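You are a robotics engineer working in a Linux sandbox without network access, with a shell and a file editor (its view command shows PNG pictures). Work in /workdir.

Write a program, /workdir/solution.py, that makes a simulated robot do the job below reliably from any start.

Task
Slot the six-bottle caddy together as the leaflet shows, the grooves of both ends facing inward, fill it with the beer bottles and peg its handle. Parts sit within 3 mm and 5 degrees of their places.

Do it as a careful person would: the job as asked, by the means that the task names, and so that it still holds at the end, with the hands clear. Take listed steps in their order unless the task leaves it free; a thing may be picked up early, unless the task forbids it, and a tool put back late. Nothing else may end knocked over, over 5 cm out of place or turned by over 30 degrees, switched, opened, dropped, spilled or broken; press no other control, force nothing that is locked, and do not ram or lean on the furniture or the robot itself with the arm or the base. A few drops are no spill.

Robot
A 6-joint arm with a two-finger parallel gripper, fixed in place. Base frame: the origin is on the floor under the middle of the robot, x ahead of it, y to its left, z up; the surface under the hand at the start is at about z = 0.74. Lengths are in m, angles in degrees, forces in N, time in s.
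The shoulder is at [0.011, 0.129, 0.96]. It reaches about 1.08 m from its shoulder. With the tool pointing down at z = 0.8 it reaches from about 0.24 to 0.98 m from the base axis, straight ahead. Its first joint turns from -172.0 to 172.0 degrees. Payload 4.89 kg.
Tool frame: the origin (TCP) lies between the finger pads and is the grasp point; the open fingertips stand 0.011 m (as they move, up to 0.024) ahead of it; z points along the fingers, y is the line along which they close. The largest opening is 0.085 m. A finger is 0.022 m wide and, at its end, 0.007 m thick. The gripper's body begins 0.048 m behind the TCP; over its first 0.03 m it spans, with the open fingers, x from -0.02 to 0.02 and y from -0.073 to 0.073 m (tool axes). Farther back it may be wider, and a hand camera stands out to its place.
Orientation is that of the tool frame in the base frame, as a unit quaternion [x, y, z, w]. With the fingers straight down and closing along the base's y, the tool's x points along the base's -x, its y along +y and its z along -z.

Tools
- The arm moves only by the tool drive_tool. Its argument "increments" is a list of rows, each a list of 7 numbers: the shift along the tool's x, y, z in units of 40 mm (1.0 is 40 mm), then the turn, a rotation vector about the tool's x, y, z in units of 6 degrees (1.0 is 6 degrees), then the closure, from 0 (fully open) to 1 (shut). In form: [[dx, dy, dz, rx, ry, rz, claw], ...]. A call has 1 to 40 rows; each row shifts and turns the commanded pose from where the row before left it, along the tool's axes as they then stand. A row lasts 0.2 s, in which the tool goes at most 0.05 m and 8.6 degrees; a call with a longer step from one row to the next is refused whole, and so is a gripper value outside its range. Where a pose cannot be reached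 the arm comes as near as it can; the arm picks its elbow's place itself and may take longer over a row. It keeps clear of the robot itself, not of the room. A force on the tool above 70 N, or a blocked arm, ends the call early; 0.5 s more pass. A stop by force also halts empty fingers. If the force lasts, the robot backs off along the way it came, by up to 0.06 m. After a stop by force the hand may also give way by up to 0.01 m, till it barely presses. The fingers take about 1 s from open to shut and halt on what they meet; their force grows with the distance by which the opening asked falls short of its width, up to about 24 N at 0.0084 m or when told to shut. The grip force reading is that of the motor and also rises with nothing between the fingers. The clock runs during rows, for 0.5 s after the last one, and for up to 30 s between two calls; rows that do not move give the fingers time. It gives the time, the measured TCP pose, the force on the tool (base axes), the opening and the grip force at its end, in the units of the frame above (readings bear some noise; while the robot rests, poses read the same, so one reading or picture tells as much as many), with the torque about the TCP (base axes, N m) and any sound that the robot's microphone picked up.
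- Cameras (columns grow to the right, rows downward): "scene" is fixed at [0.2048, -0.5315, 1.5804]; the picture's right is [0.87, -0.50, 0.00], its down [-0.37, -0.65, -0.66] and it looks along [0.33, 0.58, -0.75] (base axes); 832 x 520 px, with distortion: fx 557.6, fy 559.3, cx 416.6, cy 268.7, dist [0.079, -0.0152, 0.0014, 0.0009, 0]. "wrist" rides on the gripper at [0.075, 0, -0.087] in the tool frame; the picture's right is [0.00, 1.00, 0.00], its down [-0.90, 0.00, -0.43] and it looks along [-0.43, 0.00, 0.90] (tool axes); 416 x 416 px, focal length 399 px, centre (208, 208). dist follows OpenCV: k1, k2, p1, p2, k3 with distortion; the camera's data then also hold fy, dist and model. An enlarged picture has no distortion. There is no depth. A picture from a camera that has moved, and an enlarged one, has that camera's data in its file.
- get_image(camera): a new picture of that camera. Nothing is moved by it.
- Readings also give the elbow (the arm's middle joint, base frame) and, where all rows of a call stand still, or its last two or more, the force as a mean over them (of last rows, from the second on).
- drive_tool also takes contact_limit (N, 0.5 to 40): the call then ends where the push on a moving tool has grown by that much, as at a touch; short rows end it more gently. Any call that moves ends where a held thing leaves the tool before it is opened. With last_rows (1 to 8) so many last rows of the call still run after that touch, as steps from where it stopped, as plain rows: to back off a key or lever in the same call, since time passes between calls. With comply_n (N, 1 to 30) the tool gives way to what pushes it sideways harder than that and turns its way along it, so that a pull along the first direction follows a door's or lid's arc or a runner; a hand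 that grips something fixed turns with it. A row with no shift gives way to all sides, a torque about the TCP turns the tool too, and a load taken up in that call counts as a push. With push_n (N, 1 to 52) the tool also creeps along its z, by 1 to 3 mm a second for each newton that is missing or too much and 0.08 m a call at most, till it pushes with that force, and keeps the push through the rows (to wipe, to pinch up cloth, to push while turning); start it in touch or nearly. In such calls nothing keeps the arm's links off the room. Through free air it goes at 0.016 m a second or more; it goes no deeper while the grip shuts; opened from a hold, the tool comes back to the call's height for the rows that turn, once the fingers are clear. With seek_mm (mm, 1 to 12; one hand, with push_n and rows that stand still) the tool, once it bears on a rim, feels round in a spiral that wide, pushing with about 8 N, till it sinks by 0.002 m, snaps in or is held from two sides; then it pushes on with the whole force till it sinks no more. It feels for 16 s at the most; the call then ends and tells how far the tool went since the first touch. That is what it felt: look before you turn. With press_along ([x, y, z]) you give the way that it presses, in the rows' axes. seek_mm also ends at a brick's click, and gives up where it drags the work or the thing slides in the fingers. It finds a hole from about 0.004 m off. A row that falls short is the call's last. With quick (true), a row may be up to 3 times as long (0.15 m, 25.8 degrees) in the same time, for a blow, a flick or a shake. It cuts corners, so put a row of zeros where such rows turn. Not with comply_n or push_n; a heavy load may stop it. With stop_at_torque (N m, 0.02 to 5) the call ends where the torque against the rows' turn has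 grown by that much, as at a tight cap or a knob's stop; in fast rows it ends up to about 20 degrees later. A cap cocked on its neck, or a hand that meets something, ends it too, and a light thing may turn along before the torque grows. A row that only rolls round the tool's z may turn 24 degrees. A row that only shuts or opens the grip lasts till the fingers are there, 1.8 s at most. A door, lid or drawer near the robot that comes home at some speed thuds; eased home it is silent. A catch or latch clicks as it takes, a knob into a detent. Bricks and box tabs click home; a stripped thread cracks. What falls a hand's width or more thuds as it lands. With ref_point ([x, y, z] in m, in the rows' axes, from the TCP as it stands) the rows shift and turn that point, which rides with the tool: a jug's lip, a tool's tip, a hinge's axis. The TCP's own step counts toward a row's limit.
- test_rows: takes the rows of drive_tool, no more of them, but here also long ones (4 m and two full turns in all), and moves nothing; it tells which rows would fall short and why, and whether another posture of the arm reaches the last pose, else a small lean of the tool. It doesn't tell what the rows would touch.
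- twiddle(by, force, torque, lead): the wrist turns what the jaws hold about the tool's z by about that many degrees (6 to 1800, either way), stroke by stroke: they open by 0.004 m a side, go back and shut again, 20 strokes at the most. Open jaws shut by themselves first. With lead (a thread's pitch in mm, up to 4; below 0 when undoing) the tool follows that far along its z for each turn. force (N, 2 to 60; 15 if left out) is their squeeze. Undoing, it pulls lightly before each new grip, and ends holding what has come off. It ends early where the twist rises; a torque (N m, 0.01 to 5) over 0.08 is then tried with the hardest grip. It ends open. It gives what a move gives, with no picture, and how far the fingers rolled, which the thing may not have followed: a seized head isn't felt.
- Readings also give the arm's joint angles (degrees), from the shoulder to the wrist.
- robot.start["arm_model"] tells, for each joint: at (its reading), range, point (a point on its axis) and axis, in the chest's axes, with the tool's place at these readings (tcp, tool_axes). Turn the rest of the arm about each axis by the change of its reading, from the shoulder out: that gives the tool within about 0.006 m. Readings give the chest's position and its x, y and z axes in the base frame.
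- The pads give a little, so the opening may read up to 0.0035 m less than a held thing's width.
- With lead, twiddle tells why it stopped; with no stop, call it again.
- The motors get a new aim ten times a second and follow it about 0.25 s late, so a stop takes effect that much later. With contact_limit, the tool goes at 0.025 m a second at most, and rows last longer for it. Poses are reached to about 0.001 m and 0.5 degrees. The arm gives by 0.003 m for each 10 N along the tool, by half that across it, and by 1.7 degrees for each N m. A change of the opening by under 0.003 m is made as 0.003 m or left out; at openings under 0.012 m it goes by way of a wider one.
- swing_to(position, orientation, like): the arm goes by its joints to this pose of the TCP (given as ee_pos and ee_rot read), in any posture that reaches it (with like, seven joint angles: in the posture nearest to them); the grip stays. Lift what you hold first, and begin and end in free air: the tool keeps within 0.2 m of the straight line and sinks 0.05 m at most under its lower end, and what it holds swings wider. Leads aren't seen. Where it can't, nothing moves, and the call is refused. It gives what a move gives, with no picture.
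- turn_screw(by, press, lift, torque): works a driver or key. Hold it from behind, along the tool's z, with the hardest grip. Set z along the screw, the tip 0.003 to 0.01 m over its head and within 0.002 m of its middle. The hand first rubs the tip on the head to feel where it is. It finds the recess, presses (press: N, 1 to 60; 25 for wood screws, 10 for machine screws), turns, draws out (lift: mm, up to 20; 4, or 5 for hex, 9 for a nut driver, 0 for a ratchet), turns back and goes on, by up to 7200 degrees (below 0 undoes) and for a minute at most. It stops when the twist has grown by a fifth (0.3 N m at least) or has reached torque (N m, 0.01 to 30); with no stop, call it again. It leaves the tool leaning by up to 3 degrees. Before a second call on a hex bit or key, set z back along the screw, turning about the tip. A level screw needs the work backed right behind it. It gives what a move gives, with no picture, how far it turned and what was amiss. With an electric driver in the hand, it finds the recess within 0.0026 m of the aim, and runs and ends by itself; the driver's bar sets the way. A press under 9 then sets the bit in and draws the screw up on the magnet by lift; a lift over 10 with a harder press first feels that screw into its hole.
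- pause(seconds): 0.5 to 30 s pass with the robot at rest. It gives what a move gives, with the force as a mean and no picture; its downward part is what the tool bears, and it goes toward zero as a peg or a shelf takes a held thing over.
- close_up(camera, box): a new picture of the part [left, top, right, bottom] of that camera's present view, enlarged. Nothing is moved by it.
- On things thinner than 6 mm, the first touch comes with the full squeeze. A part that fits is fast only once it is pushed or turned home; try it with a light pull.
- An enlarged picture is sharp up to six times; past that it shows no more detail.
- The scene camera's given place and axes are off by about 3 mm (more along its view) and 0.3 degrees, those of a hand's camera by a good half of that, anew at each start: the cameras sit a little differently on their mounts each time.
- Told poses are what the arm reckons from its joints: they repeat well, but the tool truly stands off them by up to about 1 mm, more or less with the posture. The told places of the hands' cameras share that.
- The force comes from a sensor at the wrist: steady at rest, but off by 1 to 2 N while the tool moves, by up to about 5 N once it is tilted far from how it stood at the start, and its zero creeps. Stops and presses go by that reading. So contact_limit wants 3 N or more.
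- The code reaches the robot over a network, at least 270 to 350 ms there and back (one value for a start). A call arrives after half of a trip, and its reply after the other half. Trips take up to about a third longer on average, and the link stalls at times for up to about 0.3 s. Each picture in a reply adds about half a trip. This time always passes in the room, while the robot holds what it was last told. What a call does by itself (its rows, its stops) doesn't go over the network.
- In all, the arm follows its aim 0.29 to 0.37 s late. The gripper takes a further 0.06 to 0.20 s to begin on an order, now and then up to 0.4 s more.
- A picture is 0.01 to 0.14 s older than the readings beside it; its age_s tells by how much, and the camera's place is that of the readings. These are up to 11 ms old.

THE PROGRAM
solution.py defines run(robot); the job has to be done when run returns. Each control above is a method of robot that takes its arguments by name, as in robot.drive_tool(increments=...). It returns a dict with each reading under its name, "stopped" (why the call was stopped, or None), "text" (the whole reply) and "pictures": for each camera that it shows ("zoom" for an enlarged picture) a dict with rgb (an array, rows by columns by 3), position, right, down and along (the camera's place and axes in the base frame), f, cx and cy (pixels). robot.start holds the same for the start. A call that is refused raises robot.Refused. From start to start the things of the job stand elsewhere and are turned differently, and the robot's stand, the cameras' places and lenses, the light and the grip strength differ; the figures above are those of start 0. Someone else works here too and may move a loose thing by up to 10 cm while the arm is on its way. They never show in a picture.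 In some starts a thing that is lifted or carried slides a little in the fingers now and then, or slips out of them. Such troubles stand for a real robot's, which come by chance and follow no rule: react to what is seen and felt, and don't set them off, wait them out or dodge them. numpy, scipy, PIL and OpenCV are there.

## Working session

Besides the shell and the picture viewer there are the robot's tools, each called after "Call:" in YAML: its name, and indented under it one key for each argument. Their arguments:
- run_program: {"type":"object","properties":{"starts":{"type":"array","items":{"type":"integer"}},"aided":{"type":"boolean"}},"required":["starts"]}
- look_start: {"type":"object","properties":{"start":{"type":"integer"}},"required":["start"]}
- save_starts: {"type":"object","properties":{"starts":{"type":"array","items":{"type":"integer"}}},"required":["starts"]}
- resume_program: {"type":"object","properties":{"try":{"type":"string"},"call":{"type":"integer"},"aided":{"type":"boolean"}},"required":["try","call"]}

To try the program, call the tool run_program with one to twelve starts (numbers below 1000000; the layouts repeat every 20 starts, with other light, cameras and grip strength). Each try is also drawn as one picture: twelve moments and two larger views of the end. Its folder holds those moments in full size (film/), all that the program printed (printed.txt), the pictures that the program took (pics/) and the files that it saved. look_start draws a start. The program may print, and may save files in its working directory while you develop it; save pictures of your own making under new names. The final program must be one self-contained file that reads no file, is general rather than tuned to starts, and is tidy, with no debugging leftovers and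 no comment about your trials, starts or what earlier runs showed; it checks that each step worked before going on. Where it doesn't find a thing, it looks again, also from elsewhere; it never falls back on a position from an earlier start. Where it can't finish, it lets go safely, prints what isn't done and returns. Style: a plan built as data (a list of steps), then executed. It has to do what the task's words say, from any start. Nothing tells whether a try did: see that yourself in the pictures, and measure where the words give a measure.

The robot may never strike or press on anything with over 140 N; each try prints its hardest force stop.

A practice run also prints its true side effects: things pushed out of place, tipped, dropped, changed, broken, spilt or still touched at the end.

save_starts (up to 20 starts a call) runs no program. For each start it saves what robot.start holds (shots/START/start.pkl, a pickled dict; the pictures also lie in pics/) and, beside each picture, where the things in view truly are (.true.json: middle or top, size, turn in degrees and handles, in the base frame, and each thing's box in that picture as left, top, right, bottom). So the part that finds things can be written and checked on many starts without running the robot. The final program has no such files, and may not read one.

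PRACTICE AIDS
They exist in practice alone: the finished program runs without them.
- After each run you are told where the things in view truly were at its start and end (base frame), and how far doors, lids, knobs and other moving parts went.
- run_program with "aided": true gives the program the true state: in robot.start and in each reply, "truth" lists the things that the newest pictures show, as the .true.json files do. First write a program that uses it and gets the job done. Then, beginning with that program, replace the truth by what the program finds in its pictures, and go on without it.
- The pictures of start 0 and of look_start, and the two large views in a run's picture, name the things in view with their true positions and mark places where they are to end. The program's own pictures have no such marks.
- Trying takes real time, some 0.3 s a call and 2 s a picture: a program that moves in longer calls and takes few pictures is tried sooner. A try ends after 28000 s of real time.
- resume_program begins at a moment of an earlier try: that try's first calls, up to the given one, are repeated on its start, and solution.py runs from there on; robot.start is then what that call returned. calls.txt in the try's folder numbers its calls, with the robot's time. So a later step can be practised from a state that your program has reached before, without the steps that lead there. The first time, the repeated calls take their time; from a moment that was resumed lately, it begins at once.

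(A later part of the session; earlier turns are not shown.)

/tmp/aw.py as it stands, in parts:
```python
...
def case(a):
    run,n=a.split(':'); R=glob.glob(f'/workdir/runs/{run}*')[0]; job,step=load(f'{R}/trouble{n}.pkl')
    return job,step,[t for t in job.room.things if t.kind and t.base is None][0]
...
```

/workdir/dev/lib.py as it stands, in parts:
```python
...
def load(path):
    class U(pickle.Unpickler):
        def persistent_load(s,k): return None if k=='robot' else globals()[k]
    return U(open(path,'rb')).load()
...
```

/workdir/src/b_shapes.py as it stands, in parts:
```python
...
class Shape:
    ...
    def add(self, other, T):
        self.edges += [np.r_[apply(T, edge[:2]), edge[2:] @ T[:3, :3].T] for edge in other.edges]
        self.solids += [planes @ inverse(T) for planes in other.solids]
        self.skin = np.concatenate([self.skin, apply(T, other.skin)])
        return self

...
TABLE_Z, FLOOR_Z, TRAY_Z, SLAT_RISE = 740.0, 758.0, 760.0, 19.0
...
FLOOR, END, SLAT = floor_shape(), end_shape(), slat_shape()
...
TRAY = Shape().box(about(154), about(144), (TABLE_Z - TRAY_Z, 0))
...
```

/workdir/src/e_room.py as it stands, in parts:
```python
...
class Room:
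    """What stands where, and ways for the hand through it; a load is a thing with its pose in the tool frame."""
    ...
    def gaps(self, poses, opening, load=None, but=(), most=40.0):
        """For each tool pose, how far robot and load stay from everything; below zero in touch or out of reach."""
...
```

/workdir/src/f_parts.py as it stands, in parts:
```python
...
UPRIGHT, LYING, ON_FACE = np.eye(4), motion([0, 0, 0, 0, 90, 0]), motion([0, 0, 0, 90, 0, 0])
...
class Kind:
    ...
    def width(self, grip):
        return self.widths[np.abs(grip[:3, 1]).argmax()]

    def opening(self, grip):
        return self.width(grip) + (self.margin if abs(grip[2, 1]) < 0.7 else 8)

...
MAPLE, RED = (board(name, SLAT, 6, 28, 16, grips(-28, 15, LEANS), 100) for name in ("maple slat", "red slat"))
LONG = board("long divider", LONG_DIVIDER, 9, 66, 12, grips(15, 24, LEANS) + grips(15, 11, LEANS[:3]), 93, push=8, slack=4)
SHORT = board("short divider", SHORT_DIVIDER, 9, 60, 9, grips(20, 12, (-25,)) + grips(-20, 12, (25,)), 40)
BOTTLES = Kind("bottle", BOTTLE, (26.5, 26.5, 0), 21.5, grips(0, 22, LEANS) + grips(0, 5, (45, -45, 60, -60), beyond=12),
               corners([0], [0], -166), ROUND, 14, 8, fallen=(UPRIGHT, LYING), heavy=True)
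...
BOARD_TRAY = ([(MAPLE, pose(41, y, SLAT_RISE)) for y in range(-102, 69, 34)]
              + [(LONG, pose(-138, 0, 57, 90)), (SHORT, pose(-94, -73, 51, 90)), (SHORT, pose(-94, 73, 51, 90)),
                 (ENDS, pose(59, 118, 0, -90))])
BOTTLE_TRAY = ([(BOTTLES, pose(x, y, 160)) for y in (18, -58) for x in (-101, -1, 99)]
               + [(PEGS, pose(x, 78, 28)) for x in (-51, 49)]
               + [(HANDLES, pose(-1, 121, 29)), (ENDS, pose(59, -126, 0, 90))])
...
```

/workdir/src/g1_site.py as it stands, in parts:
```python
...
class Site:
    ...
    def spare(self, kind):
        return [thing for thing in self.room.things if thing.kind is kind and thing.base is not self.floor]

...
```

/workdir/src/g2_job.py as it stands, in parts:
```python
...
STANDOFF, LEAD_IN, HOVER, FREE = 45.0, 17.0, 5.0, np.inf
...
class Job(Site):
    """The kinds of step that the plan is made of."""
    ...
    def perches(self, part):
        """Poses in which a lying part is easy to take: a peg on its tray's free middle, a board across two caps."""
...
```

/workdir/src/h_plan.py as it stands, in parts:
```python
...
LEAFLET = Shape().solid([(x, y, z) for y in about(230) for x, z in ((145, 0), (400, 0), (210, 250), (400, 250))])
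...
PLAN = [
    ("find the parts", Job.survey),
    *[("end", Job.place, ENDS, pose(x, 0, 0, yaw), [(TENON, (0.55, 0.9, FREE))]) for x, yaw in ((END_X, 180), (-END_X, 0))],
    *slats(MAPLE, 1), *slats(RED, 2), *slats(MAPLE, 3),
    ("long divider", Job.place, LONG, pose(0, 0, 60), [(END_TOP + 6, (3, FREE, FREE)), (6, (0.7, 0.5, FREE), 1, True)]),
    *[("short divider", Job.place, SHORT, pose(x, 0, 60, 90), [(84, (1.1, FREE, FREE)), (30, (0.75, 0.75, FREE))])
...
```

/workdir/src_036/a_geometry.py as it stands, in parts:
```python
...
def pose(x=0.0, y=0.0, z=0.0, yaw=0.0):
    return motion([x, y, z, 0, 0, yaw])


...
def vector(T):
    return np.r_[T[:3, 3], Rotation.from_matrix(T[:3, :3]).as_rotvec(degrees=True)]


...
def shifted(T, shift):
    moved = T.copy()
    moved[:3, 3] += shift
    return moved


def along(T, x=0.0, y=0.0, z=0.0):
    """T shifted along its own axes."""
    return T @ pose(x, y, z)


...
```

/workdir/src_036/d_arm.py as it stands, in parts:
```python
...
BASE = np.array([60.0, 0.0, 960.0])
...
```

Call:
run_program:
  starts: [109,110,111,113,114,115,116,118]
  aided: true

```text
start 109: the program ran to its end; ended at 899 s after 413 calls; force stops 0; side effects: none; picture: runs/045_start109/film.png
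truly, at the start (base frame, m): caddy floor middle [0.738, 0.189, 0.749], turned -92.0 degrees; caddy end middle [0.782, 0.608, 0.854], turned -90.0 degrees; handle peg middle [0.639, -0.036, 0.766], turned 91.0 degrees; caddy end middle [0.753, -0.238, 0.854], turned 91.0 degrees; handle peg middle [0.739, -0.034, 0.766], turned 91.0 degrees; maple slat middle [0.764, 0.524, 0.765], turned 0.0 degrees; maple slat middle [0.764, 0.422, 0.765], turned 0.0 degrees; red slat middle [0.764, 0.558, 0.765], turned 0.0 degrees; red slat middle [0.764, 0.456, 0.765], turned 0.0 degrees; maple slat middle [0.764, 0.388, 0.765], turned 0.0 degrees; maple slat middle [0.764, 0.49, 0.765], turned 0.0 degrees; long divider middle [0.585, 0.49, 0.784], turned -90.0 degrees; short divider middle [0.629, 0.563, 0.781], turned -90.0 degrees; short divider middle [0.629, 0.417, 0.781], turned -90.0 degrees; small beer bottle middle [0.59, -0.097, 0.837], turned -149.0 degrees; small beer bottle middle [0.69, -0.095, 0.837], turned -124.0 degrees
truly, at the end (base frame, m): caddy floor middle [0.738, 0.189, 0.749], turned -92.0 degrees; caddy end middle [0.734, 0.086, 0.852], turned 88.0 degrees; handle peg middle [0.639, -0.036, 0.766], turned 91.0 degrees; caddy end middle [0.742, 0.291, 0.852], turned -92.0 degrees; handle peg middle [0.739, -0.034, 0.766], turned 91.0 degrees; maple slat middle [0.804, 0.186, 0.772], turned 88.0 degrees; maple slat middle [0.804, 0.187, 0.828], turned 88.0 degrees; red slat middle [0.804, 0.187, 0.8], turned 88.0 degrees; red slat middle [0.673, 0.191, 0.8], turned 88.0 degrees; maple slat middle [0.672, 0.191, 0.828], turned 88.0 degrees; maple slat middle [0.672, 0.191, 0.772], turned 88.0 degrees; long divider middle [0.738, 0.188, 0.785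], turned 88.0 degrees; short divider middle [0.654, 0.542, 0.764], turned -77.0 degrees; short divider middle [0.737, 0.155, 0.788], turned 178.0 degrees; small beer bottle middle [0.59, -0.097, 0.837], turned -149.0 degrees; small beer bottle middle [0.69, -0.095, 0.837], turned -124.0 degrees
9 263 the long divider slipped out of the fingers
10 334 the short divider slipped out of the fingers
11 386 no way to bring the short divider to its place
11 389 no way to bring the short divider to its place
11 392 no way to bring the short divider to its place
11 395 no way to bring the short divider to its place
11 398 no way to bring the short divider to its place
11 401 no way to bring the short divider to its place
11 404 no way to bring the short divider to its place
11 407 no way to bring the short divider to its place
gave up 11 no way to bring the short divider to its place

start 110: the program ran to its end; ended at 905 s after 367 calls; force stops 0; side effects: none; picture: runs/045_start110/film.png
truly, at the start (base frame, m): caddy floor middle [0.75, 0.134, 0.749], turned -98.0 degrees; caddy end middle [0.732, 0.558, 0.854], turned -90.0 degrees; handle peg middle [0.609, -0.091, 0.766], turned 89.0 degrees; caddy end middle [0.716, -0.297, 0.854], turned 89.0 degrees; handle peg middle [0.709, -0.093, 0.766], turned 89.0 degrees; maple slat middle [0.714, 0.474, 0.765], turned 0.0 degrees; maple slat middle [0.714, 0.372, 0.765], turned 0.0 degrees; red slat middle [0.714, 0.508, 0.765], turned 0.0 degrees; red slat middle [0.714, 0.406, 0.765], turned 0.0 degrees; maple slat middle [0.714, 0.338, 0.765], turned 0.0 degrees; maple slat middle [0.714, 0.44, 0.765], turned 0.0 degrees; long divider middle [0.535, 0.44, 0.784], turned -90.0 degrees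; short divider middle [0.579, 0.513, 0.781], turned -90.0 degrees; short divider middle [0.579, 0.367, 0.781], turned -90.0 degrees; small beer bottle middle [0.558, -0.151, 0.837], turned -151.0 degrees; small beer bottle middle [0.658, -0.152, 0.837], turned -126.0 degrees
truly, at the end (base frame, m): caddy floor middle [0.751, 0.134, 0.749], turned -97.0 degrees; caddy end middle [0.738, 0.033, 0.852], turned 83.0 degrees; handle peg middle [0.609, -0.091, 0.766], turned 89.0 degrees; caddy end middle [0.764, 0.236, 0.852], turned -97.0 degrees; handle peg middle [0.709, -0.093, 0.766], turned 89.0 degrees; maple slat middle [0.816, 0.125, 0.772], turned 83.0 degrees; maple slat middle [0.816, 0.126, 0.828], turned 83.0 degrees; red slat middle [0.816, 0.125, 0.8], turned 83.0 degrees; red slat middle [0.686, 0.142, 0.8], turned 83.0 degrees; maple slat middle [0.686, 0.143, 0.828], turned 83.0 degrees; maple slat middle [0.686, 0.144, 0.772], turned -97.0 degrees; long divider middle [0.572, 0.434, 0.792], turned -90.0 degrees; short divider middle [0.584, 0.513, 0.781], turned -90.0 degrees; short divider middle [0.584, 0.367, 0.781], turned -90.0 degrees; small beer bottle middle [0.558, -0.151, 0.837], turned -151.0 degrees; small beer bottle middle [0.658, -0.152, 0.837], turned -126.0 degrees
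9 253 the long divider slipped out of the fingers
gave up 9 the long divider was not found again

start 111: the program ran to its end; ended at 569 s after 272 calls; force stops 0; side effects: none; picture: runs/045_start111/film.png
truly, at the start (base frame, m): caddy floor middle [0.76, 0.034, 0.749], turned -95.0 degrees; caddy end middle [0.782, 0.458, 0.854], turned -90.0 degrees; handle peg middle [0.793, -0.413, 0.762], turned -49.0 degrees; caddy end middle [0.782, -0.386, 0.854], turned 90.0 degrees; handle peg middle [0.596, -0.447, 0.746], turned 8.0 degrees; maple slat middle [0.764, 0.374, 0.765], turned 0.0 degrees; maple slat middle [0.764, 0.272, 0.765], turned 0.0 degrees; red slat middle [0.764, 0.408, 0.765], turned 0.0 degrees; red slat middle [0.764, 0.306, 0.765], turned 0.0 degrees; maple slat middle [0.764, 0.238, 0.765], turned 0.0 degrees; maple slat middle [0.764, 0.34, 0.765], turned 0.0 degrees; long divider middle [0.585, 0.34, 0.784], turned -90.0 degrees; short divider middle [0.629, 0.413, 0.781], turned -90.0 degrees; short divider middle [0.629, 0.267, 0.781], turned -90.0 degrees; small beer bottle middle [0.622, -0.242, 0.837], turned -150.0 degrees; small beer bottle middle [0.722, -0.242, 0.837], turned -125.0 degrees
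truly, at the end (base frame, m): caddy floor middle [0.76, 0.034, 0.749], turned -95.0 degrees; caddy end middle [0.769, 0.135, 0.852], turned -95.0 degrees; handle peg middle [0.793, -0.413, 0.762], turned -49.0 degrees; caddy end middle [0.751, -0.069, 0.852], turned 85.0 degrees; handle peg middle [0.596, -0.447, 0.746], turned 8.0 degrees; maple slat middle [0.826, 0.027, 0.772], turned -95.0 degrees; maple slat middle [0.695, 0.039, 0.772], turned -95.0 degrees; red slat middle [0.825, 0.027, 0.8], turned -95.0 degrees; red slat middle [0.695, 0.038, 0.8], turned -95.0 degrees; maple slat middle [0.825, 0.027, 0.828], turned -95.0 degrees; maple slat middle [0.766, 0.372, 0.763], turned 7.0 degrees; long divider middle [0.585, 0.34, 0.784], turned -90.0 degrees; short divider middle [0.629, 0.413, 0.781], turned -90.0 degrees; short divider middle [0.629, 0.267, 0.781], turned -90.0 degrees; small beer bottle middle [0.622, -0.242, 0.837], turned -150.0 degrees; small beer bottle middle [0.722, -0.242, 0.837], turned -125.0 degrees
4 112 the maple slat slipped out of the fingers
8 245 no way to bring the maple slat to its place
8 248 no way to bring the maple slat to its place
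8 251 no way to bring the maple slat to its place
8 254 no way to bring the maple slat to its place
8 257 no way to bring the maple slat to its place
8 260 no way to bring the maple slat to its place
8 263 no way to bring the maple slat to its place
8 266 no way to bring the maple slat to its place
gave up 8 no way to bring the maple slat to its place

start 113: the program ran to its end; ended at 1247 s after 585 calls; force stops 0; side effects: none; picture: runs/045_start113/film.png
truly, at the start (base frame, m): caddy floor middle [0.591, 0.142, 0.749], turned -4.0 degrees; caddy end middle [0.657, 0.549, 0.854], turned -100.0 degrees; handle peg middle [0.37, -0.1, 0.746], turned -97.0 degrees; caddy end middle [0.632, -0.286, 0.854], turned 90.0 degrees; handle peg middle [0.622, -0.082, 0.766], turned 90.0 degrees; maple slat middle [0.625, 0.469, 0.765], turned -10.0 degrees; maple slat middle [0.608, 0.369, 0.765], turned -10.0 degrees; red slat middle [0.631, 0.503, 0.765], turned -10.0 degrees; red slat middle [0.614, 0.402, 0.765], turned -10.0 degrees; maple slat middle [0.602, 0.335, 0.765], turned -10.0 degrees; maple slat middle [0.619, 0.436, 0.765], turned -10.0 degrees; long divider middle [0.443, 0.466, 0.784], turned -100.0 degrees; short divider middle [0.499, 0.53, 0.781], turned -100.0 degrees; short divider middle [0.474, 0.386, 0.781], turned -100.0 degrees; small beer bottle middle [0.472, -0.142, 0.837], turned -150.0 degrees; small beer bottle middle [0.572, -0.142, 0.837], turned -125.0 degrees
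truly, at the end (base frame, m): caddy floor middle [0.591, 0.142, 0.749], turned -4.0 degrees; caddy end middle [0.693, 0.134, 0.852], turned 176.0 degrees; handle peg middle [0.37, -0.1, 0.746], turned -97.0 degrees; caddy end middle [0.489, 0.15, 0.852], turned -4.0 degrees; handle peg middle [0.622, -0.082, 0.766], turned 90.0 degrees; maple slat middle [0.587, 0.076, 0.772], turned -4.0 degrees; maple slat middle [0.586, 0.077, 0.828], turned -4.0 degrees; red slat middle [0.587, 0.076, 0.8], turned -4.0 degrees; red slat middle [0.597, 0.208, 0.8], turned -4.0 degrees; maple slat middle [0.597, 0.208, 0.828], turned -4.0 degrees; maple slat middle [0.597, 0.208, 0.772], turned -4.0 degrees; long divider middle [0.591, 0.142, 0.785], turned 176.0 degrees; short divider middle [0.557, 0.145, 0.788], turned -94.0 degrees; short divider middle [0.625, 0.14, 0.788], turned -94.0 degrees; small beer bottle middle [0.472, -0.142, 0.837], turned -150.0 degrees; small beer bottle middle [0.572, -0.142, 0.837], turned -125.0 degrees
8 244 the maple slat slipped out of the fingers
9 294 the long divider slipped out of the fingers
9 315 no way to bring the long divider to its place
10 384 the short divider slipped out of the fingers
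13 518 the bottle slipped out of the fingers
done

start 114: the program ran to its end; ended at 1428 s after 518 calls; force stops 0; side effects: none; picture: runs/045_start114/film.png
truly, at the start (base frame, m): caddy floor middle [0.701, 0.119, 0.749], turned -89.0 degrees; caddy end middle [0.711, 0.556, 0.854], turned -92.0 degrees; handle peg middle [0.585, -0.098, 0.766], turned 92.0 degrees; caddy end middle [0.701, -0.298, 0.854], turned 92.0 degrees; handle peg middle [0.685, -0.095, 0.766], turned 92.0 degrees; maple slat middle [0.691, 0.472, 0.765], turned -2.0 degrees; maple slat middle [0.688, 0.37, 0.765], turned -2.0 degrees; red slat middle [0.692, 0.506, 0.765], turned -2.0 degrees; red slat middle [0.689, 0.404, 0.765], turned -2.0 degrees; maple slat middle [0.687, 0.336, 0.765], turned -2.0 degrees; maple slat middle [0.69, 0.438, 0.765], turned -2.0 degrees; long divider middle [0.511, 0.443, 0.784], turned -92.0 degrees; short divider middle [0.557, 0.515, 0.781], turned -92.0 degrees; short divider middle [0.553, 0.369, 0.781], turned -92.0 degrees; small beer bottle middle [0.537, -0.16, 0.837], turned -148.0 degrees; small beer bottle middle [0.637, -0.156, 0.837], turned -123.0 degrees
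truly, at the end (base frame, m): caddy floor middle [0.701, 0.119, 0.749], turned -89.0 degrees; caddy end middle [0.699, 0.221, 0.852], turned -89.0 degrees; handle peg middle [0.585, -0.098, 0.766], turned 92.0 degrees; caddy end middle [0.704, 0.017, 0.852], turned 91.0 degrees; handle peg middle [0.685, -0.095, 0.766], turned 92.0 degrees; maple slat middle [0.767, 0.12, 0.772], turned -89.0 degrees; maple slat middle [0.767, 0.12, 0.828], turned -89.0 degrees; red slat middle [0.767, 0.12, 0.8], turned -89.0 degrees; red slat middle [0.636, 0.117, 0.8], turned -89.0 degrees; maple slat middle [0.636, 0.117, 0.828], turned -89.0 degrees; maple slat middle [0.635, 0.118, 0.772], turned -89.0 degrees; long divider middle [0.541, 0.475, 0.789], turned -91.0 degrees; short divider middle [0.562, 0.515, 0.781], turned -92.0 degrees; short divider middle [0.558, 0.369, 0.781], turned -92.0 degrees; small beer bottle middle [0.537, -0.16, 0.837], turned -148.0 degrees; small beer bottle middle [0.637, -0.156, 0.837], turned -123.0 degrees
9 274 the long divider slipped out of the fingers
9 297 the long divider slipped out of the fingers
gave up 9 the long divider was not found again

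start 115: the program ran to its end; ended at 1203 s after 479 calls; force stops 0; side effects: caddy spine on the floor; picture: runs/045_start115/film.png
truly, at the start (base frame, m): caddy floor middle [0.773, 0.065, 0.749], turned 174.0 degrees; caddy end middle [0.806, 0.494, 0.854], turned -104.0 degrees; handle peg middle [0.644, -0.144, 0.766], turned 90.0 degrees; caddy end middle [0.755, -0.348, 0.854], turned 90.0 degrees; handle peg middle [0.744, -0.144, 0.766], turned 90.0 degrees; maple slat middle [0.769, 0.417, 0.765], turned -14.0 degrees; maple slat middle [0.744, 0.318, 0.765], turned -14.0 degrees; red slat middle [0.777, 0.45, 0.765], turned -14.0 degrees; red slat middle [0.752, 0.351, 0.765], turned -14.0 degrees; maple slat middle [0.736, 0.285, 0.765], turned -14.0 degrees; maple slat middle [0.76, 0.384, 0.765], turned -14.0 degrees; long divider middle [0.587, 0.427, 0.784], turned -104.0 degrees; short divider middle [0.647, 0.487, 0.781], turned -104.0 degrees; short divider middle [0.612, 0.345, 0.781], turned -104.0 degrees; small beer bottle middle [0.595, -0.204, 0.837], turned -150.0 degrees; small beer bottle middle [0.695, -0.204, 0.837], turned -125.0 degrees
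truly, at the end (base frame, m): caddy floor middle [0.773, 0.065, 0.749], turned 174.0 degrees; caddy end middle [0.671, 0.075, 0.852], turned -6.0 degrees; handle peg middle [0.644, -0.144, 0.766], turned 90.0 degrees; caddy end middle [0.875, 0.055, 0.852], turned 174.0 degrees; handle peg middle [0.744, -0.144, 0.766], turned 90.0 degrees; maple slat middle [0.766, 0.0, 0.772], turned -6.0 degrees; maple slat middle [0.767, 0.0, 0.828], turned -6.0 degrees; red slat middle [0.766, 0.0, 0.8], turned -6.0 degrees; red slat middle [0.78, 0.131, 0.8], turned -6.0 degrees; maple slat middle [0.78, 0.131, 0.828], turned -6.0 degrees; maple slat middle [0.78, 0.131, 0.772], turned -6.0 degrees; long divider middle [0.509, 0.323, 0.004], turned -158.0 degrees; short divider middle [0.647, 0.487, 0.781], turned -104.0 degrees; short divider middle [0.612, 0.345, 0.781], turned -104.0 degrees; small beer bottle middle [0.595, -0.204, 0.837], turned -150.0 degrees; small beer bottle middle [0.695, -0.204, 0.837], turned -125.0 degrees
9 297 the long divider slipped out of the fingers
gave up 9 the long divider was not found again

start 116: the program ran to its end; ended at 1207 s after 444 calls; force stops 0; side effects: none; picture: runs/045_start116/film.png
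truly, at the start (base frame, m): caddy floor middle [0.71, 0.184, 0.749], turned -93.0 degrees; caddy end middle [0.736, 0.605, 0.854], turned -96.0 degrees; handle peg middle [0.607, -0.042, 0.766], turned 91.0 degrees; caddy end middle [0.722, -0.244, 0.854], turned 91.0 degrees; handle peg middle [0.707, -0.04, 0.766], turned 91.0 degrees; maple slat middle [0.709, 0.523, 0.765], turned -6.0 degrees; maple slat middle [0.699, 0.421, 0.765], turned -6.0 degrees; red slat middle [0.713, 0.557, 0.765], turned -6.0 degrees; red slat middle [0.702, 0.455, 0.765], turned -6.0 degrees; maple slat middle [0.695, 0.388, 0.765], turned -6.0 degrees; maple slat middle [0.706, 0.489, 0.765], turned -6.0 degrees; long divider middle [0.528, 0.508, 0.784], turned -96.0 degrees; short divider middle [0.579, 0.576, 0.781], turned -96.0 degrees; short divider middle [0.564, 0.431, 0.781], turned -96.0 degrees; small beer bottle middle [0.559, -0.104, 0.837], turned -149.0 degrees; small beer bottle middle [0.658, -0.101, 0.837], turned -124.0 degrees
truly, at the end (base frame, m): caddy floor middle [0.71, 0.184, 0.749], turned -93.0 degrees; caddy end middle [0.705, 0.081, 0.852], turned 87.0 degrees; handle peg middle [0.607, -0.042, 0.766], turned 91.0 degrees; caddy end middle [0.716, 0.286, 0.852], turned -93.0 degrees; handle peg middle [0.707, -0.04, 0.766], turned 91.0 degrees; maple slat middle [0.776, 0.181, 0.772], turned 87.0 degrees; maple slat middle [0.777, 0.181, 0.828], turned 87.0 degrees; red slat middle [0.776, 0.181, 0.8], turned 87.0 degrees; red slat middle [0.645, 0.187, 0.8], turned 87.0 degrees; maple slat middle [0.645, 0.187, 0.828], turned 87.0 degrees; maple slat middle [0.645, 0.187, 0.772], turned 87.0 degrees; long divider middle [0.546, 0.499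, 0.783], turned -97.0 degrees; short divider middle [0.584, 0.576, 0.781], turned -96.0 degrees; short divider middle [0.568, 0.43, 0.781], turned -96.0 degrees; small beer bottle middle [0.559, -0.104, 0.837], turned -149.0 degrees; small beer bottle middle [0.658, -0.101, 0.837], turned -124.0 degrees
6 174 the red slat slipped out of the fingers
9 276 the long divider slipped out of the fingers
9 288 no way to bring the long divider to its place
9 298 the fingers met something at the short divider
gave up 9 the short divider was not found again

start 118: the program ran to its end; ended at 1320 s after 548 calls; force stops 0; side effects: caddy cross0 on the floor; picture: runs/045_start118/film.png
truly, at the start (base frame, m): caddy floor middle [0.7, 0.078, 0.749], turned -173.0 degrees; caddy end middle [0.751, 0.509, 0.854], turned -91.0 degrees; handle peg middle [0.598, -0.154, 0.766], turned 97.0 degrees; caddy end middle [0.733, -0.342, 0.854], turned 97.0 degrees; handle peg middle [0.697, -0.141, 0.766], turned 97.0 degrees; maple slat middle [0.731, 0.426, 0.765], turned -1.0 degrees; maple slat middle [0.729, 0.324, 0.765], turned -1.0 degrees; red slat middle [0.732, 0.46, 0.765], turned -1.0 degrees; red slat middle [0.73, 0.358, 0.765], turned -1.0 degrees; maple slat middle [0.728, 0.29, 0.765], turned -1.0 degrees; maple slat middle [0.731, 0.392, 0.765], turned -1.0 degrees; long divider middle [0.552, 0.396, 0.784], turned -91.0 degrees; short divider middle [0.597, 0.468, 0.781], turned -91.0 degrees; short divider middle [0.594, 0.322, 0.781], turned -91.0 degrees; small beer bottle middle [0.556, -0.22, 0.837], turned -143.0 degrees; small beer bottle middle [0.655, -0.207, 0.837], turned -118.0 degrees
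truly, at the end (base frame, m): caddy floor middle [0.7, 0.077, 0.749], turned -173.0 degrees; caddy end middle [0.802, 0.09, 0.852], turned -173.0 degrees; handle peg middle [0.598, -0.154, 0.766], turned 97.0 degrees; caddy end middle [0.599, 0.066, 0.852], turned 7.0 degrees; handle peg middle [0.697, -0.141, 0.766], turned 97.0 degrees; maple slat middle [0.708, 0.012, 0.772], turned 7.0 degrees; maple slat middle [0.708, 0.012, 0.828], turned 7.0 degrees; red slat middle [0.709, 0.013, 0.8], turned 7.0 degrees; red slat middle [0.694, 0.143, 0.8], turned 7.0 degrees; maple slat middle [0.693, 0.143, 0.828], turned 7.0 degrees; maple slat middle [0.694, 0.143, 0.772], turned 7.0 degrees; long divider middle [0.7, 0.077, 0.785], turned -173.0 degrees; short divider middle [0.594, 0.322, 0.781], turned -91.0 degrees; small beer bottle middle [0.556, -0.22, 0.837], turned -143.0 degrees; small beer bottle middle [0.655, -0.207, 0.837], turned -118.0 degrees; small beer bottle middle [0.754, -0.194, 0.837], turned -93.0 degrees
9 272 the long divider slipped out of the fingers
10 332 the short divider slipped out of the fingers
10 360 the fingers missed the short divider
10 394 the fingers missed the short divider
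10 412 the fingers missed the short divider
10 436 the fingers missed the short divider
10 460 the fingers missed the short divider
10 494 the fingers missed the short divider
10 519 the fingers missed the short divider
gave up 10 the fingers missed the short divider
```

```bash
cd /workdir; cat /tmp/aw.py; cat /tmp/v.py; cat dev/lib.py; for r in 045_start111 045_start109; do echo == $r; grep -E "^(TROUBLE|DROP)|confirm|strays|choose" runs/$r/log.txt | cut -c1-170 | tail -22|head -16; done
```

```text
import sys; sys.path.insert(0,'/workdir/dev')
exec(open('/workdir/dev/lib.py').read())
def log(*a): pass
def case(a):
    run,n=a.split(':'); R=glob.glob(f'/workdir/runs/{run}*')[0]; job,step=load(f'{R}/trouble{n}.pkl')
    return job,step,[t for t in job.room.things if t.kind and t.base is None][0]
if __name__=='__main__':
  for a in sys.argv[1:]:
    job,step,part=case(a); kind=part.kind; print(a,kind.name,part.pose[:3,3],'z axis',part.pose[:3,2],'in tray',(inverse(part.home[0].pose)@part.pose)[:3,3])
    for nm,gs in (('grip',kind.grips),('side',kind.side_holds)):
      out=[]
      for g in gs:
        best=(-1000,)
        for T in kind.turned(part.pose):
            tool=T@g
            g1=job.room.gaps([along(tool,z=-s*STANDOFF) for s in (0,.5,1)],kind.opening(g),but=[part],most=8).min()
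            g2=job.room.gaps([W@g for W in kind.way_out(T)],kind.width(g),but=[part],most=8).min()
            best=max(best,(round(min(g1,g2),1),round(g1,1),round(g2,1)))
        out.append(tuple(map(float,best[1:])))
      print(' ',nm,out)
import sys; sys.path.insert(0,'/workdir/dev')
exec(open('/workdir/dev/lib.py').read())
ims=[]
for a in sys.argv[1:]:
    run,ns=a.split(':'); P=pictures(run)
    for k in ns.split(','):
        k=min(n for n in P if n>=int(k)); im=cv2.resize(getview(P[k]).rgb,(400,400)); cv2.putText(im,str(k),(4,16),0,.5,(0,255,255)); ims.append(im)
write('p',grid(ims,min(4,len(ims))))
import glob,pickle,sys,time,json
exec(''.join(open(f).read() for f in sorted(glob.glob('/workdir/src/[a-h]*.py'))))
np.set_printoptions(precision=2,suppress=True,linewidth=170)
def toolpose(r):
    T=np.eye(4); T[:3,:3]=Rotation.from_quat(r['ee_rot']).as_matrix(); T[:3,3]=np.array(r['ee_pos'])*1000; return T
def draw(view,bodies,k=2,blockers=()):
    im=cv2.resize(view.rgb,None,fx=k,fy=k,interpolation=cv2.INTER_CUBIC)
    for shape,T in bodies:
        px=visible_edges(view,shape,T,list(blockers))[1]
        for p in px: cv2.circle(im,(int((p[0]*k-.5)*16),int((p[1]*k-.5)*16)),12,(0,255,0),-1,cv2.LINE_AA,4)
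    return im
def write(n,im): cv2.imwrite('/workdir/view/'+n+'.png',np.ascontiguousarray(im[...,::-1]))
def grid(ims,c):
    ims=list(ims)
    while len(ims)%c: ims.append(np.zeros_like(ims[0]))
    return np.vstack([np.hstack(ims[i:i+c]) for i in range(0,len(ims),c)])
def _setstate(s,d): s.__dict__.update(d); s.tone=cv2.GaussianBlur(np.sqrt(s.rgb.astype(np.float32)+8),(0,0),0.7); s.layers=[s.tone]
View.__setstate__=_setstate
def load(path):
    class U(pickle.Unpickler):
        def persistent_load(s,k): return None if k=='robot' else globals()[k]
    return U(open(path,'rb')).load()
def pictures(run):
    R=glob.glob(f'/workdir/runs/{run}*')[0]
    order=[int(l) for l in open(R+'/order.txt')]
    return dict(zip(order[::-1],sorted(glob.glob(R+'/pics/*.png'),key=lambda f:int(f.split('/')[-1].split('_')[0]))[::-1]))
def getview(path,fix=None):
    d=json.load(open(path[:-4]+'.json')); d['rgb']=cv2.imread(path)[...,::-1].copy(); v=View(d)
    if fix is not None: v.camera=v.told@fix
    return v
== 045_start111
  choose [783.19 458.19 760.23] grip [0] roll 23
  choose [ 783.34 -385.69  760.23] grip [1] roll -37
  choose [765.1  373.86 779.55] grip [0] roll 19
  choose [763.61 340.28 779.49] grip [0] roll 17
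TROUBLE 112 Missing('the maple slat slipped out of the fingers')
  confirm [120, 122, 124] [753.84 335.3  782.77  12.04  -0.01   0.03] [0.94 0.62 0.87] 0.34
  strays [126, 127] (array([769., 358., 763.]), 0.96) (array([766., 386., 763.]), 0.96) (array([763., 340., 788.]), 0.69) (array([774., 309., 763.]), 0.61)
  confirm [129, 131, 133] [ 765.7   386.05  763.2     7.61 -123.64 -123.64] [0.75 0.63 0.76] 0.78
  choose [765.15 272.   779.23] grip [0] roll 11
  choose [763.87 408.15 779.52] grip [0] roll 21
  choose [764.43 306.45 779.65] grip [0] roll 14
  choose [764.32 238.66 779.66] grip [0] roll 9
TROUBLE 245 Awkward('no way to bring the maple slat to its place')
TROUBLE 248 Awkward('no way to bring the maple slat to its place')
TROUBLE 251 Awkward('no way to bring the maple slat to its place')
TROUBLE 254 Awkward('no way to bring the maple slat to its place')
== 045_start109
  choose [585.75 489.15 817.62] grip [0] roll -57
DROP 9 [ 2.45  2.97 76.9 ]
TROUBLE 263 Missing('the long divider slipped out of the fingers')
  confirm [271, 273, 275] [603.57 494.46 827.32   4.82   7.94  88.93] [0.7 0.7 0.7] 0.24
  strays [277, 278] (array([595., 492., 827.]), 0.9) (array([591., 492., 827.]), 0.68) (array([595., 558., 827.]), 0.55) (array([738., 518., 827.]), 0.43)
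  confirm [280, 282, 284] [594.36 492.39 826.2    0.     0.    88.85] [0.82 0.91 0.94] 0.93
  choose [594.36 492.39 826.2 ] grip [0] roll -56
  choose [629.09 562.43 811.54] grip [0] roll 119
DROP 10 [ -5.46   2.66 191.73]
TROUBLE 334 Missing('the short divider slipped out of the fingers')
  confirm [342, 344, 346] [625.53 548.19 813.2   -9.09   4.66  90.21] [0.52 0.54 0.24] 0.31
  strays [348, 349] (array([684., 548., 765.]), 0.93) (array([626., 534., 765.]), 0.71) (array([748., 557., 821.]), 0.46) (array([705., 638., 821.]), 0.46)
  confirm [351, 353, 355] [683.71 547.48 764.65  62.61  78.78  78.78] [0.87 0.96 0.87] 0.91
  choose [628.87 416.67 811.54] grip [0] roll -53
TROUBLE 386 Awkward('no way to bring the short divider to its place')
TROUBLE 389 Awkward('no way to bring the short divider to its place')
```

```bash
cd /workdir; export OMP_NUM_THREADS=1; python3 /tmp/aw.py 045_start111:245 045_start109:386 044_start110:346; python3 /tmp/v.py 045_start111:246,247,129 045_start109:387,388,351 044_start110:347,348
```

```text
045_start111:245 maple slat [765.7  386.05 763.2 ] z axis [-0.12  0.99  0.  ] in tray [42.1  45.57  2.7 ]
  grip [(-1000.0, -1000.0), (-1000.0, -1000.0), (-1000.0, -1000.0), (-1000.0, -1000.0), (-1000.0, -1000.0)]
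  side [(-1000.0, -1000.0), (2.0, 5.0), (-1000.0, -1000.0), (2.0, 5.0), (-1000.0, -1000.0), (2.0, 5.0)]
045_start109:386 short divider [683.71 547.48 764.65] z axis [0.97 0.23 0.  ] in tray [-39.1   60.3    4.06]
  grip [(-1000.0, -1000.0), (-1000.0, -1000.0)]
  side [(3.0, 5.0), (3.0, 5.0), (3.0, 5.0), (3.0, 5.0), (3.0, 5.0), (3.0, 5.0)]
044_start110:346 maple slat [818.56 103.72 809.38] z axis [0.02 0.08 1.  ] in tray [ 145.55 -335.39   49.25]
  grip [(1.0, -2.0), (1.0, -2.0), (1.0, -2.0), (0.0, -2.0), (-2.0, -2.0)]
  side [(-71.0, -74.0), (-71.0, -74.0), (-72.0, -74.0), (-72.0, -74.0), (-69.0, -74.0), (-69.0, -74.0)]
```

View /workdir/view/p.png

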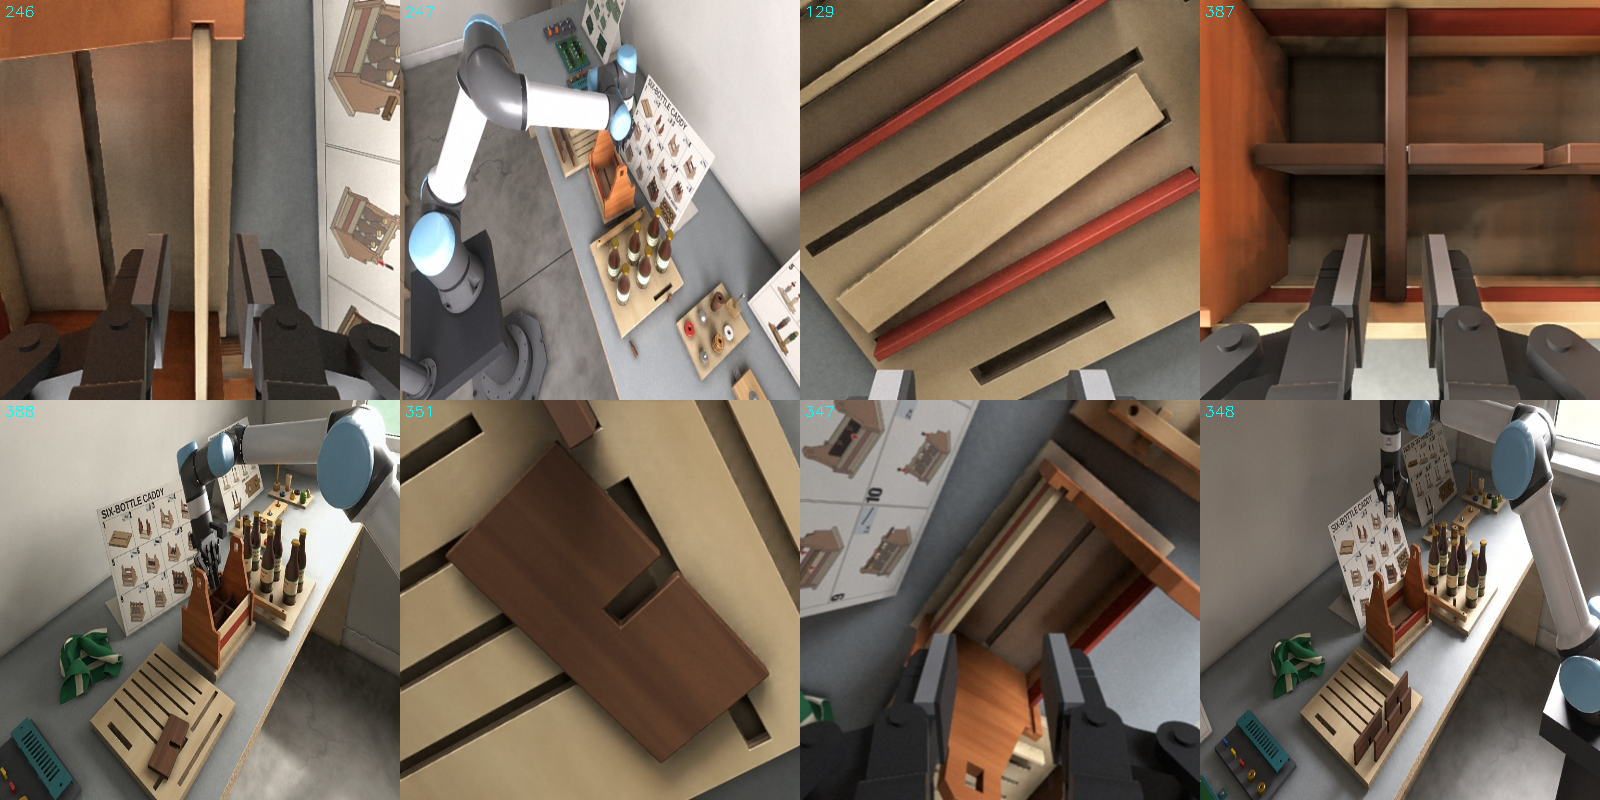

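```bash
cd /workdir; export OMP_NUM_THREADS=1; cat > /tmp/pc.py <<'E'
exec(open('/tmp/aw.py').read().split("if __name__")[0])
for a in sys.argv[1:]:
    job,step,part=case(a); kind=part.kind
    (_, thickness, height), caps = kind.widths, [b.pose[:3,3] for b in job.spare(BOTTLES)]
    pairs = [pose(*(a + b) / 2, np.degrees(np.arctan2(*(b - a)[1::-1]))) for a, b in product(caps, caps) if 60 < np.linalg.norm(b - a) < 110]
    poses = [along(pair, 28 * (kind.shape is SLAT), -height / 2, thickness / 2) @ ON_FACE for pair in pairs]
    print(a, 'floor',vector(job.floor.pose))
    for T in poses:
        row=[]
        for g in kind.grips:
            tool=T@g
            row.append(round(float(job.room.gaps([along(tool,z=-s*STANDOFF) for s in (0,.5,1)],kind.opening(g),but=[part],most=8).min())))
        row2=[round(float(job.room.gaps([T@g],kind.width(g),but=[part],most=8).min())) for g in kind.side_holds]
        print(T[:3,3].round(), T[:3,2].round(1), row,row2)
    print(len(job.perches(part)))
E
python3 /tmp/pc.py 045_start111:245 045_start109:386 045_start113:315
```

```text
045_start111:245 floor [760.98  33.99 758.2   -0.02   0.    84.82]
[ 701. -255.  924.] [-0. -1.  0.] [-1000, -1000, -4, -1000, -10] [5, 5, 8, 8, 2, 2]
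[ 609. -307.  924.] [-1.  0.  0.] [-1000, -1000, 8, -1000, 5] [1, 1, 8, 8, 1, 1]
[ 645. -227.  924.] [0. 1. 0.] [-1000, -1000, -1000, 8, -1000] [5, 5, 8, 8, 2, 2]
[ 801. -255.  924.] [-0. -1.  0.] [-1000, -1000, -1000, -1000, -1000] [5, 5, 8, 8, 2, 2]
[ 709. -307.  924.] [-1.  0.  0.] [-10, -1000, -10, -1000, -11] [1, 1, 8, 8, 1, 1]
[ 745. -227.  924.] [0. 1. 0.] [-1000, -1000, -1000, -23, -1000] [5, 5, 8, 8, 2, 2]
[ 809. -307.  924.] [-1.  0.  0.] [-16, -1000, -32, -1000, -20] [1, 1, 8, 8, 1, 1]
[ 637. -251.  924.] [ 1. -0.  0.] [-1000, -1000, -1000, -1000, -1000] [1, 1, 8, 8, 1, 1]
[ 701. -331.  924.] [-0. -1.  0.] [-1000, -1000, 8, -1000, 8] [5, 5, 8, 8, 2, 2]
[ 737. -251.  924.] [ 1. -0.  0.] [-1000, -1000, -1000, -1000, -1000] [1, 1, 8, 8, 1, 1]
[ 645. -303.  924.] [0. 1. 0.] [-1000, -20, -1000, -8, -1000] [5, 5, 8, 8, 2, 2]
[ 801. -331.  924.] [-0. -1.  0.] [-1000, -1000, -1000, -1000, -1000] [5, 5, 8, 8, 2, 2]
[ 837. -251.  924.] [ 1. -0.  0.] [-1000, -1000, -1000, -1000, -1000] [1, 1, 8, 8, 1, 1]
[ 745. -303.  924.] [0. 1. 0.] [-1000, -57, -1000, -38, -1000] [5, 5, 8, 8, 2, 2]
0
045_start109:386 floor [737.95 187.45 758.41  -0.02   0.01  87.82]
[ 641. -126.  925.] [ 0. -1.  0.] [-1000, -9] [8, 8, 8, 8, 8, 8]
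[ 561. -136.  925.] [-1. -0.  0.] [-1000, -1000] [8, 8, 8, 8, 8, 8]
[640. -66. 925.] [-0.  1.  0.] [-1000, -7] [8, 8, 8, 8, 8, 8]
[ 741. -125.  925.] [ 0. -1.  0.] [-1000, -1000] [8, 8, 8, 8, 8, 8]
[ 661. -134.  925.] [-1. -0.  0.] [-1000, -10] [8, 8, 8, 8, 8, 8]
[740. -65. 925.] [-0.  1.  0.] [-1000, -1000] [8, 8, 8, 8, 8, 8]
[ 761. -132.  925.] [-1. -0.  0.] [-1000, -19] [8, 8, 8, 8, 8, 8]
[ 621. -135.  925.] [1. 0. 0.] [-1000, -1000] [8, 8, 8, 8, 8, 8]
[ 642. -202.  925.] [ 0. -1.  0.] [-1000, 7] [8, 8, 8, 8, 8, 8]
[ 721. -133.  925.] [1. 0. 0.] [-1000, -1000] [8, 8, 8, 8, 8, 8]
[ 641. -142.  925.] [-0.  1.  0.] [-10, -1000] [8, 8, 8, 8, 8, 8]
[ 742. -201.  925.] [ 0. -1.  0.] [-1000, -1000] [8, 8, 8, 8, 8, 8]
[ 821. -131.  925.] [1. 0. 0.] [-1000, -1000] [8, 8, 8, 8, 8, 8]
[ 741. -141.  925.] [-0.  1.  0.] [-35, -1000] [8, 8, 8, 8, 8, 8]
0
045_start113:315 floor [590.19 143.66 758.25  -0.02   0.01  -4.27]
[ 521. -174.  925.] [ 0. -1.  0.] [1, -9, 4, -11, -6, 1, -11, 8] [8, 8, 8, 8, 8, 8]
[ 438. -180.  925.] [-1. -0.  0.] [-1000, -1000, -1000, -1000, -1000, -1000, -1000, -1000] [8, 8, 8, 8, 8, 8]
[ 520. -108.  925.] [-0.  1.  0.] [-1000, -1000, -1000, 8, -1000, -1000, -1000, -1000] [8, 8, 8, 8, 8, 8]
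[ 621. -173.  925.] [ 0. -1.  0.] [1, -9, 4, -1000, -6, 1, -11, 8] [8, 8, 8, 8, 8, 8]
[ 538. -179.  925.] [-1. -0.  0.] [-1000, -1000, -6, -1000, -11, -1000, -1000, -1000] [8, 8, 8, 8, 8, 8]
[ 620. -107.  925.] [-0.  1.  0.] [-1000, -1000, -1000, -55, -1000, -1000, -1000, -1000] [8, 8, 8, 8, 8, 8]
[ 638. -178.  925.] [-1. -0.  0.] [-29, -1000, -43, -1000, -16, -20, -1000, -31] [8, 8, 8, 8, 8, 8]
[ 504. -179.  925.] [1. 0. 0.] [-18, -48, -29, -22, -17, -8, -58, -31] [8, 8, 8, 8, 8, 8]
[ 521. -250.  925.] [ 0. -1.  0.] [8, 8, 8, 8, 8, 8, 8, 8] [8, 8, 8, 8, 8, 8]
[ 604. -178.  925.] [1. 0. 0.] [-1000, -1000, -1000, -102, -1000, -1000, -1000, -1000] [8, 8, 8, 8, 8, 8]
[ 521. -184.  925.] [-0.  1.  0.] [-1000, -1000, -1000, -11, -1000, -1000, -1000, -1000] [8, 8, 8, 8, 8, 8]
[ 621. -249.  925.] [ 0. -1.  0.] [8, -1000, 8, -1000, 8, 8, -1000, 8] [8, 8, 8, 8, 8, 8]
[ 704. -177.  925.] [1. 0. 0.] [-1000, -1000, -1000, -1000, -1000, -1000, -1000, -1000] [8, 8, 8, 8, 8, 8]
[ 621. -183.  925.] [-0.  1.  0.] [-1000, -1000, -1000, -37, -1000, -1000, -1000, -1000] [8, 8, 8, 8, 8, 8]
2
```

```bash
cd /workdir; ls dev shots; ls shots/0 shots/0/pics; head -c 900 shots/0/pics/*scene.true.json; grep -l "shots" dev/*.py | head
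```

```text
dev:
base.py
build.sh
cal1.py
cal2.py
crop.py
debug.py
dims.py
drops.py
feas.py
holds.py
holdtest.py
holdview.py
hv.py
lean.py
leans.py
lib.py
rematch.py
replay.py
seg.sh
show.py
slides.py
slidetest.py
sum.sh
t1.py
t2.py
t3.py
t4.py
t5.py
t6.py
tail.sh
taps.py
tb.py
tcommon.py
tips.py
truth.py
util.py

shots:
0
1
10
11
12
13
14
15
16
17
18
19
2
3
4
5
6
7
8
9
shots/0:
pics
start.pkl

shots/0/pics:
000_scene.json
000_scene.png
000_scene.true.json
000_wrist.json
000_wrist.png
000_wrist.true.json
{"time_s": 0.0, "things": [{"name": "caddy floor", "centre": [0.628, 0.085, 0.749], "size": [0.246, 0.17, 0.018], "yaw": -153.0, "tilt": 0, "foot_top_z": [0.74, 0.758], "box": [378, 215, 515, 334]}, {"name": "caddy end", "centre": [0.632, 0.508, 0.854], "size": [0.012, 0.158, 0.218], "yaw": -90.0, "tilt": 0, "foot_top_z": [0.745, 0.963], "box": [321, 72, 387, 164]}, {"name": "handle peg", "centre": [0.591, -0.368, 0.762], "size": [0.013, 0.013, 0.044], "yaw": 30.0, "tilt": 0, "foot_top_z": [0.74, 0.783], "box": [586, 462, 600, 481]}, {"name": "caddy end", "centre": [0.632, -0.336, 0.854], "size": [0.012, 0.158, 0.218], "yaw": 90.0, "tilt": 0, "foot_top_z": [0.745, 0.963], "box": [554, 361, 659, 471]}, {"name": "maple slat", "centre": [0.614, 0.424, 0.765], "size": [0.201, 0.006, 0.028], "yaw": 0.0, "tilt": 0, "foot_top_z": [0.751, 0.779], "box": [326, 154, 404, 190]}, {"name": "maple sla
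```

```bash
cd /workdir; cat dev/feas.py dev/tcommon.py | head -80
```

```text
exec(open('/workdir/dev/lib.py').read())
import pickle
np.set_printoptions(precision=2,suppress=True,linewidth=170)
LOG=open('log.txt','w')
def log(*a): print(*a,file=LOG,flush=True)
def draw(view,bodies,k=2,blockers=()):
    im=cv2.resize(view.rgb,None,fx=k,fy=k,interpolation=cv2.INTER_CUBIC)
    for shape,T in bodies:
        _,px,n,_=visible_edges(view,shape,T,list(blockers)+view.blockers,spacing=7)
        for p in px: cv2.circle(im,(int((p[0]*k-.5)*16),int((p[1]*k-.5)*16)),12,(0,255,0),-1,cv2.LINE_AA,4)
    return im
def write(n,im): cv2.imwrite(n+'.png',np.ascontiguousarray(im[...,::-1]))
def viewpose(target,dist,yaw,lean=0):
    T=tool_pose([0,0,0],yaw,lean); C=T@MOUNT
    d=unit(C[:3,2]-0.15*C[:3,1])
    return shifted(T,np.array(target)-d*dist-C[:3,3])
def truth(robot,name):
    return [pose(*(np.array(t['centre'][:2])*1000),t['foot_top_z'][1]*1000,t['yaw']) for t in robot.start['truth'] if t['name']==name]
def st(a,tag): log(tag,'t',a.reply['time'],'pose-aim',a.pose[:3,3]-a.aim[:3,3],vector(inverse(a.aim)@a.pose)[3:],'z',round(a.pose[2,3],1),'F',a.force,'M',a.torque,'w',round(a.width,1),a.reply['grip_force'],a.reply['stopped'],{k:v for k,v in a.reply.items() if 'sound' in k or 'heard' in k})
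def go(a,T,h=1060):
    h=max(h,T[2,3],a.aim[2,3])
    A=shifted(a.aim,[0,0,h-a.aim[2,3]]); B=shifted(T,[0,0,h-T[2,3]])
    a.drive(between(a.aim,A)+between(A,B)+between(B,T)+[T]*2)
def calibrate(a,F0):
    vs=[]
    for yaw,lean,d in [(-90,0,330),(0,0,450),(0,0,260),(90,0,330)]:
        go(a,viewpose(F0[:3,3],d,yaw,lean),1000); st(a,'cal')
        vs+=[a.look(b) for b in ([0,0,208,208],[208,0,416,208],[0,208,208,416],[208,208,416,416])]
    def mk(v): return lambda x: v.camera@inverse(v.told@motion(x[6:]))@F0@motion(x[:6])
    fit=adjust([(v,FLOOR,mk(v),v.hand) for v in vs],[5,5,2,0.01,0.01,3,2,2,2,.3,.3,.3],(4,2.5,1.5,1,.8))
    a.skew=motion(fit.values[6:]); log('cal',fit.values,fit.support,fit.spread)
    return F0@motion(fit.values[:6])
def settle(a,target,tol=0.25,point=(0,0,0),n=6):
    a.move(target@inverse(a.pose)@a.aim if np.linalg.norm((a.aim-a.pose)[:3,3])>3 else target)
    for i in range(n):
        a.look([0,0,70,70])
        e=apply(target,point)-apply(a.pose,point)
        log('  settle',i,e,vector(inverse(a.pose)@target)[3:])
        if np.hypot(*e[:2])<tol: break
        goal=shifted(a.aim,e*0.7)
        a.drive([shifted(goal,[0,0,3]),shifted(goal,[0,0,3]),shifted(goal,[0,0,1.5]),goal,goal,goal])
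```

```bash
cd /workdir; export OMP_NUM_THREADS=1; cat > dev/layouts.py <<'E'
exec(open('/workdir/dev/lib.py').read())
def log(*a): pass
def layout(n,step):
    th=json.load(open(f'/workdir/shots/{n}/pics/000_scene.true.json'))['things']
    get=lambda name:[pose(t['centre'][0]*1000,t['centre'][1]*1000,760,t['yaw']) for t in th if t['name']==name]
    job=Job.__new__(Job); job.room=Room(); job.trays=[]; job.rise=0; job.load=None
    f=shifted(get('caddy floor')[0],[0,0,-2]); f=f@pose(yaw=0 if f[:3,0]@(f[:3,3]-BASE)>0 else 180)
    job.floor=job.room.add(FLOOR,f); job.room.add(LEAFLET,pose(*f[:2,3],TABLE_Z))
    ends=sorted(get('caddy end'),key=lambda T:-T[1,3]); lg=get('long divider')[0]
    if np.linalg.norm(ends[0][:2,3]-lg[:2,3])>np.linalg.norm(ends[1][:2,3]-lg[:2,3]): ends=ends[::-1]
    for contents,E in zip((BOARD_TRAY,BOTTLE_TRAY),ends):
        tray=job.room.add(TRAY,E@inverse(contents[-1][1]))
        if contents is BOARD_TRAY: assert np.linalg.norm((tray.pose@contents[6][1]-lg)[:2,3])<8,n
        for kind,seat in contents: job.room.add(kind.shape,tray.pose@seat,kind,(tray,seat),tray)
        job.trays.append(tray)
    s=job.spare(MAPLE); s[2].kind=s[5].kind=RED
    for name,action,*args in PLAN[1:min(step,18)]:
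        p=job.spare(args[0])[0]; p.base=job.floor; p.seat=args[1]; p.pose=f@args[1]
    return job
E
python3 - <<'E'
exec(open('/workdir/dev/layouts.py').read())
for n in range(20):
    j=layout(n,9); print(n,vector(j.floor.pose)[[0,1,5]].round(),*[vector(t.pose)[[0,1,5]].round() for t in j.trays],[len(layout(n,s).perches(layout(n,s).spare(k)[0])) for s,k in ((8,MAPLE),(9,LONG),(11,SHORT))])
E
```

```text
0 [628.  85.  27.] [573. 390.   0.] [ 573. -210.    0.] [4, 1, 1]
1 [765. 198.   9.] [723. 490.   0.] [ 723. -110.    0.] [3, 1, 0]
2 [706.  80.  93.] [617. 393.  -6.] [ 605. -224.    2.] [3, 1, 1]
3 [653.  70.  16.] [637. 393.  -4.] [ 625. -216.    2.] [3, 1, 0]
4 [748. 140.  92.] [712. 442.  -1.] [ 724. -170.   -3.] [3, 0, 0]
5 [758. 101.   2.] [751. 390.  -5.] [ 690. -221.    6.] [1, 0, 1]
6 [612. 131.  88.] [594. 439.  -4.] [ 573. -160.    0.] [4, 2, 1]
7 [642. 180.  81.] [642. 489.  -5.] [ 613. -123.    0.] [4, 2, 1]
8 [705.  60.  11.] [687. 393.   2.] [ 688. -219.   -1.] [1, 0, 0]
9 [738. 189.  88.] [723. 490.   0.] [ 692. -113.    1.] [4, 1, 0]
10 [750. 134.  82.] [673. 440.   0.] [ 659. -170.   -1.] [3, 1, 0]
11 [760.  34.  85.] [723. 340.   0.] [ 723. -260.    0.] [0, 0, 1]
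12 [700.  37. -80.] [673. 340.   0.] [ 681. -271.    2.] [1, 0, 1]
13 [591. 142.  -4.] [578. 443. -10.] [ 573. -160.    0.] [4, 2, 1]
14 [701. 119.  91.] [648. 440.  -2.] [ 638. -174.    2.] [3, 1, 1]
15 [773.  65.  -6.] [720. 394. -14.] [ 696. -222.    0.] [1, 0, 1]
16 [710. 184.  87.] [665. 494.  -6.] [ 661. -119.    1.] [3, 1, 0]
17 [644. 192.  94.] [611. 494.   2.] [ 573. -110.    0.] [4, 2, 1]
18 [700.  78.   7.] [690. 392.  -1.] [ 659. -224.    7.] [1, 0, 1]
19 [661. 138.  88.] [620. 440.   0.] [ 607. -178.    8.] [3, 1, 1]
```

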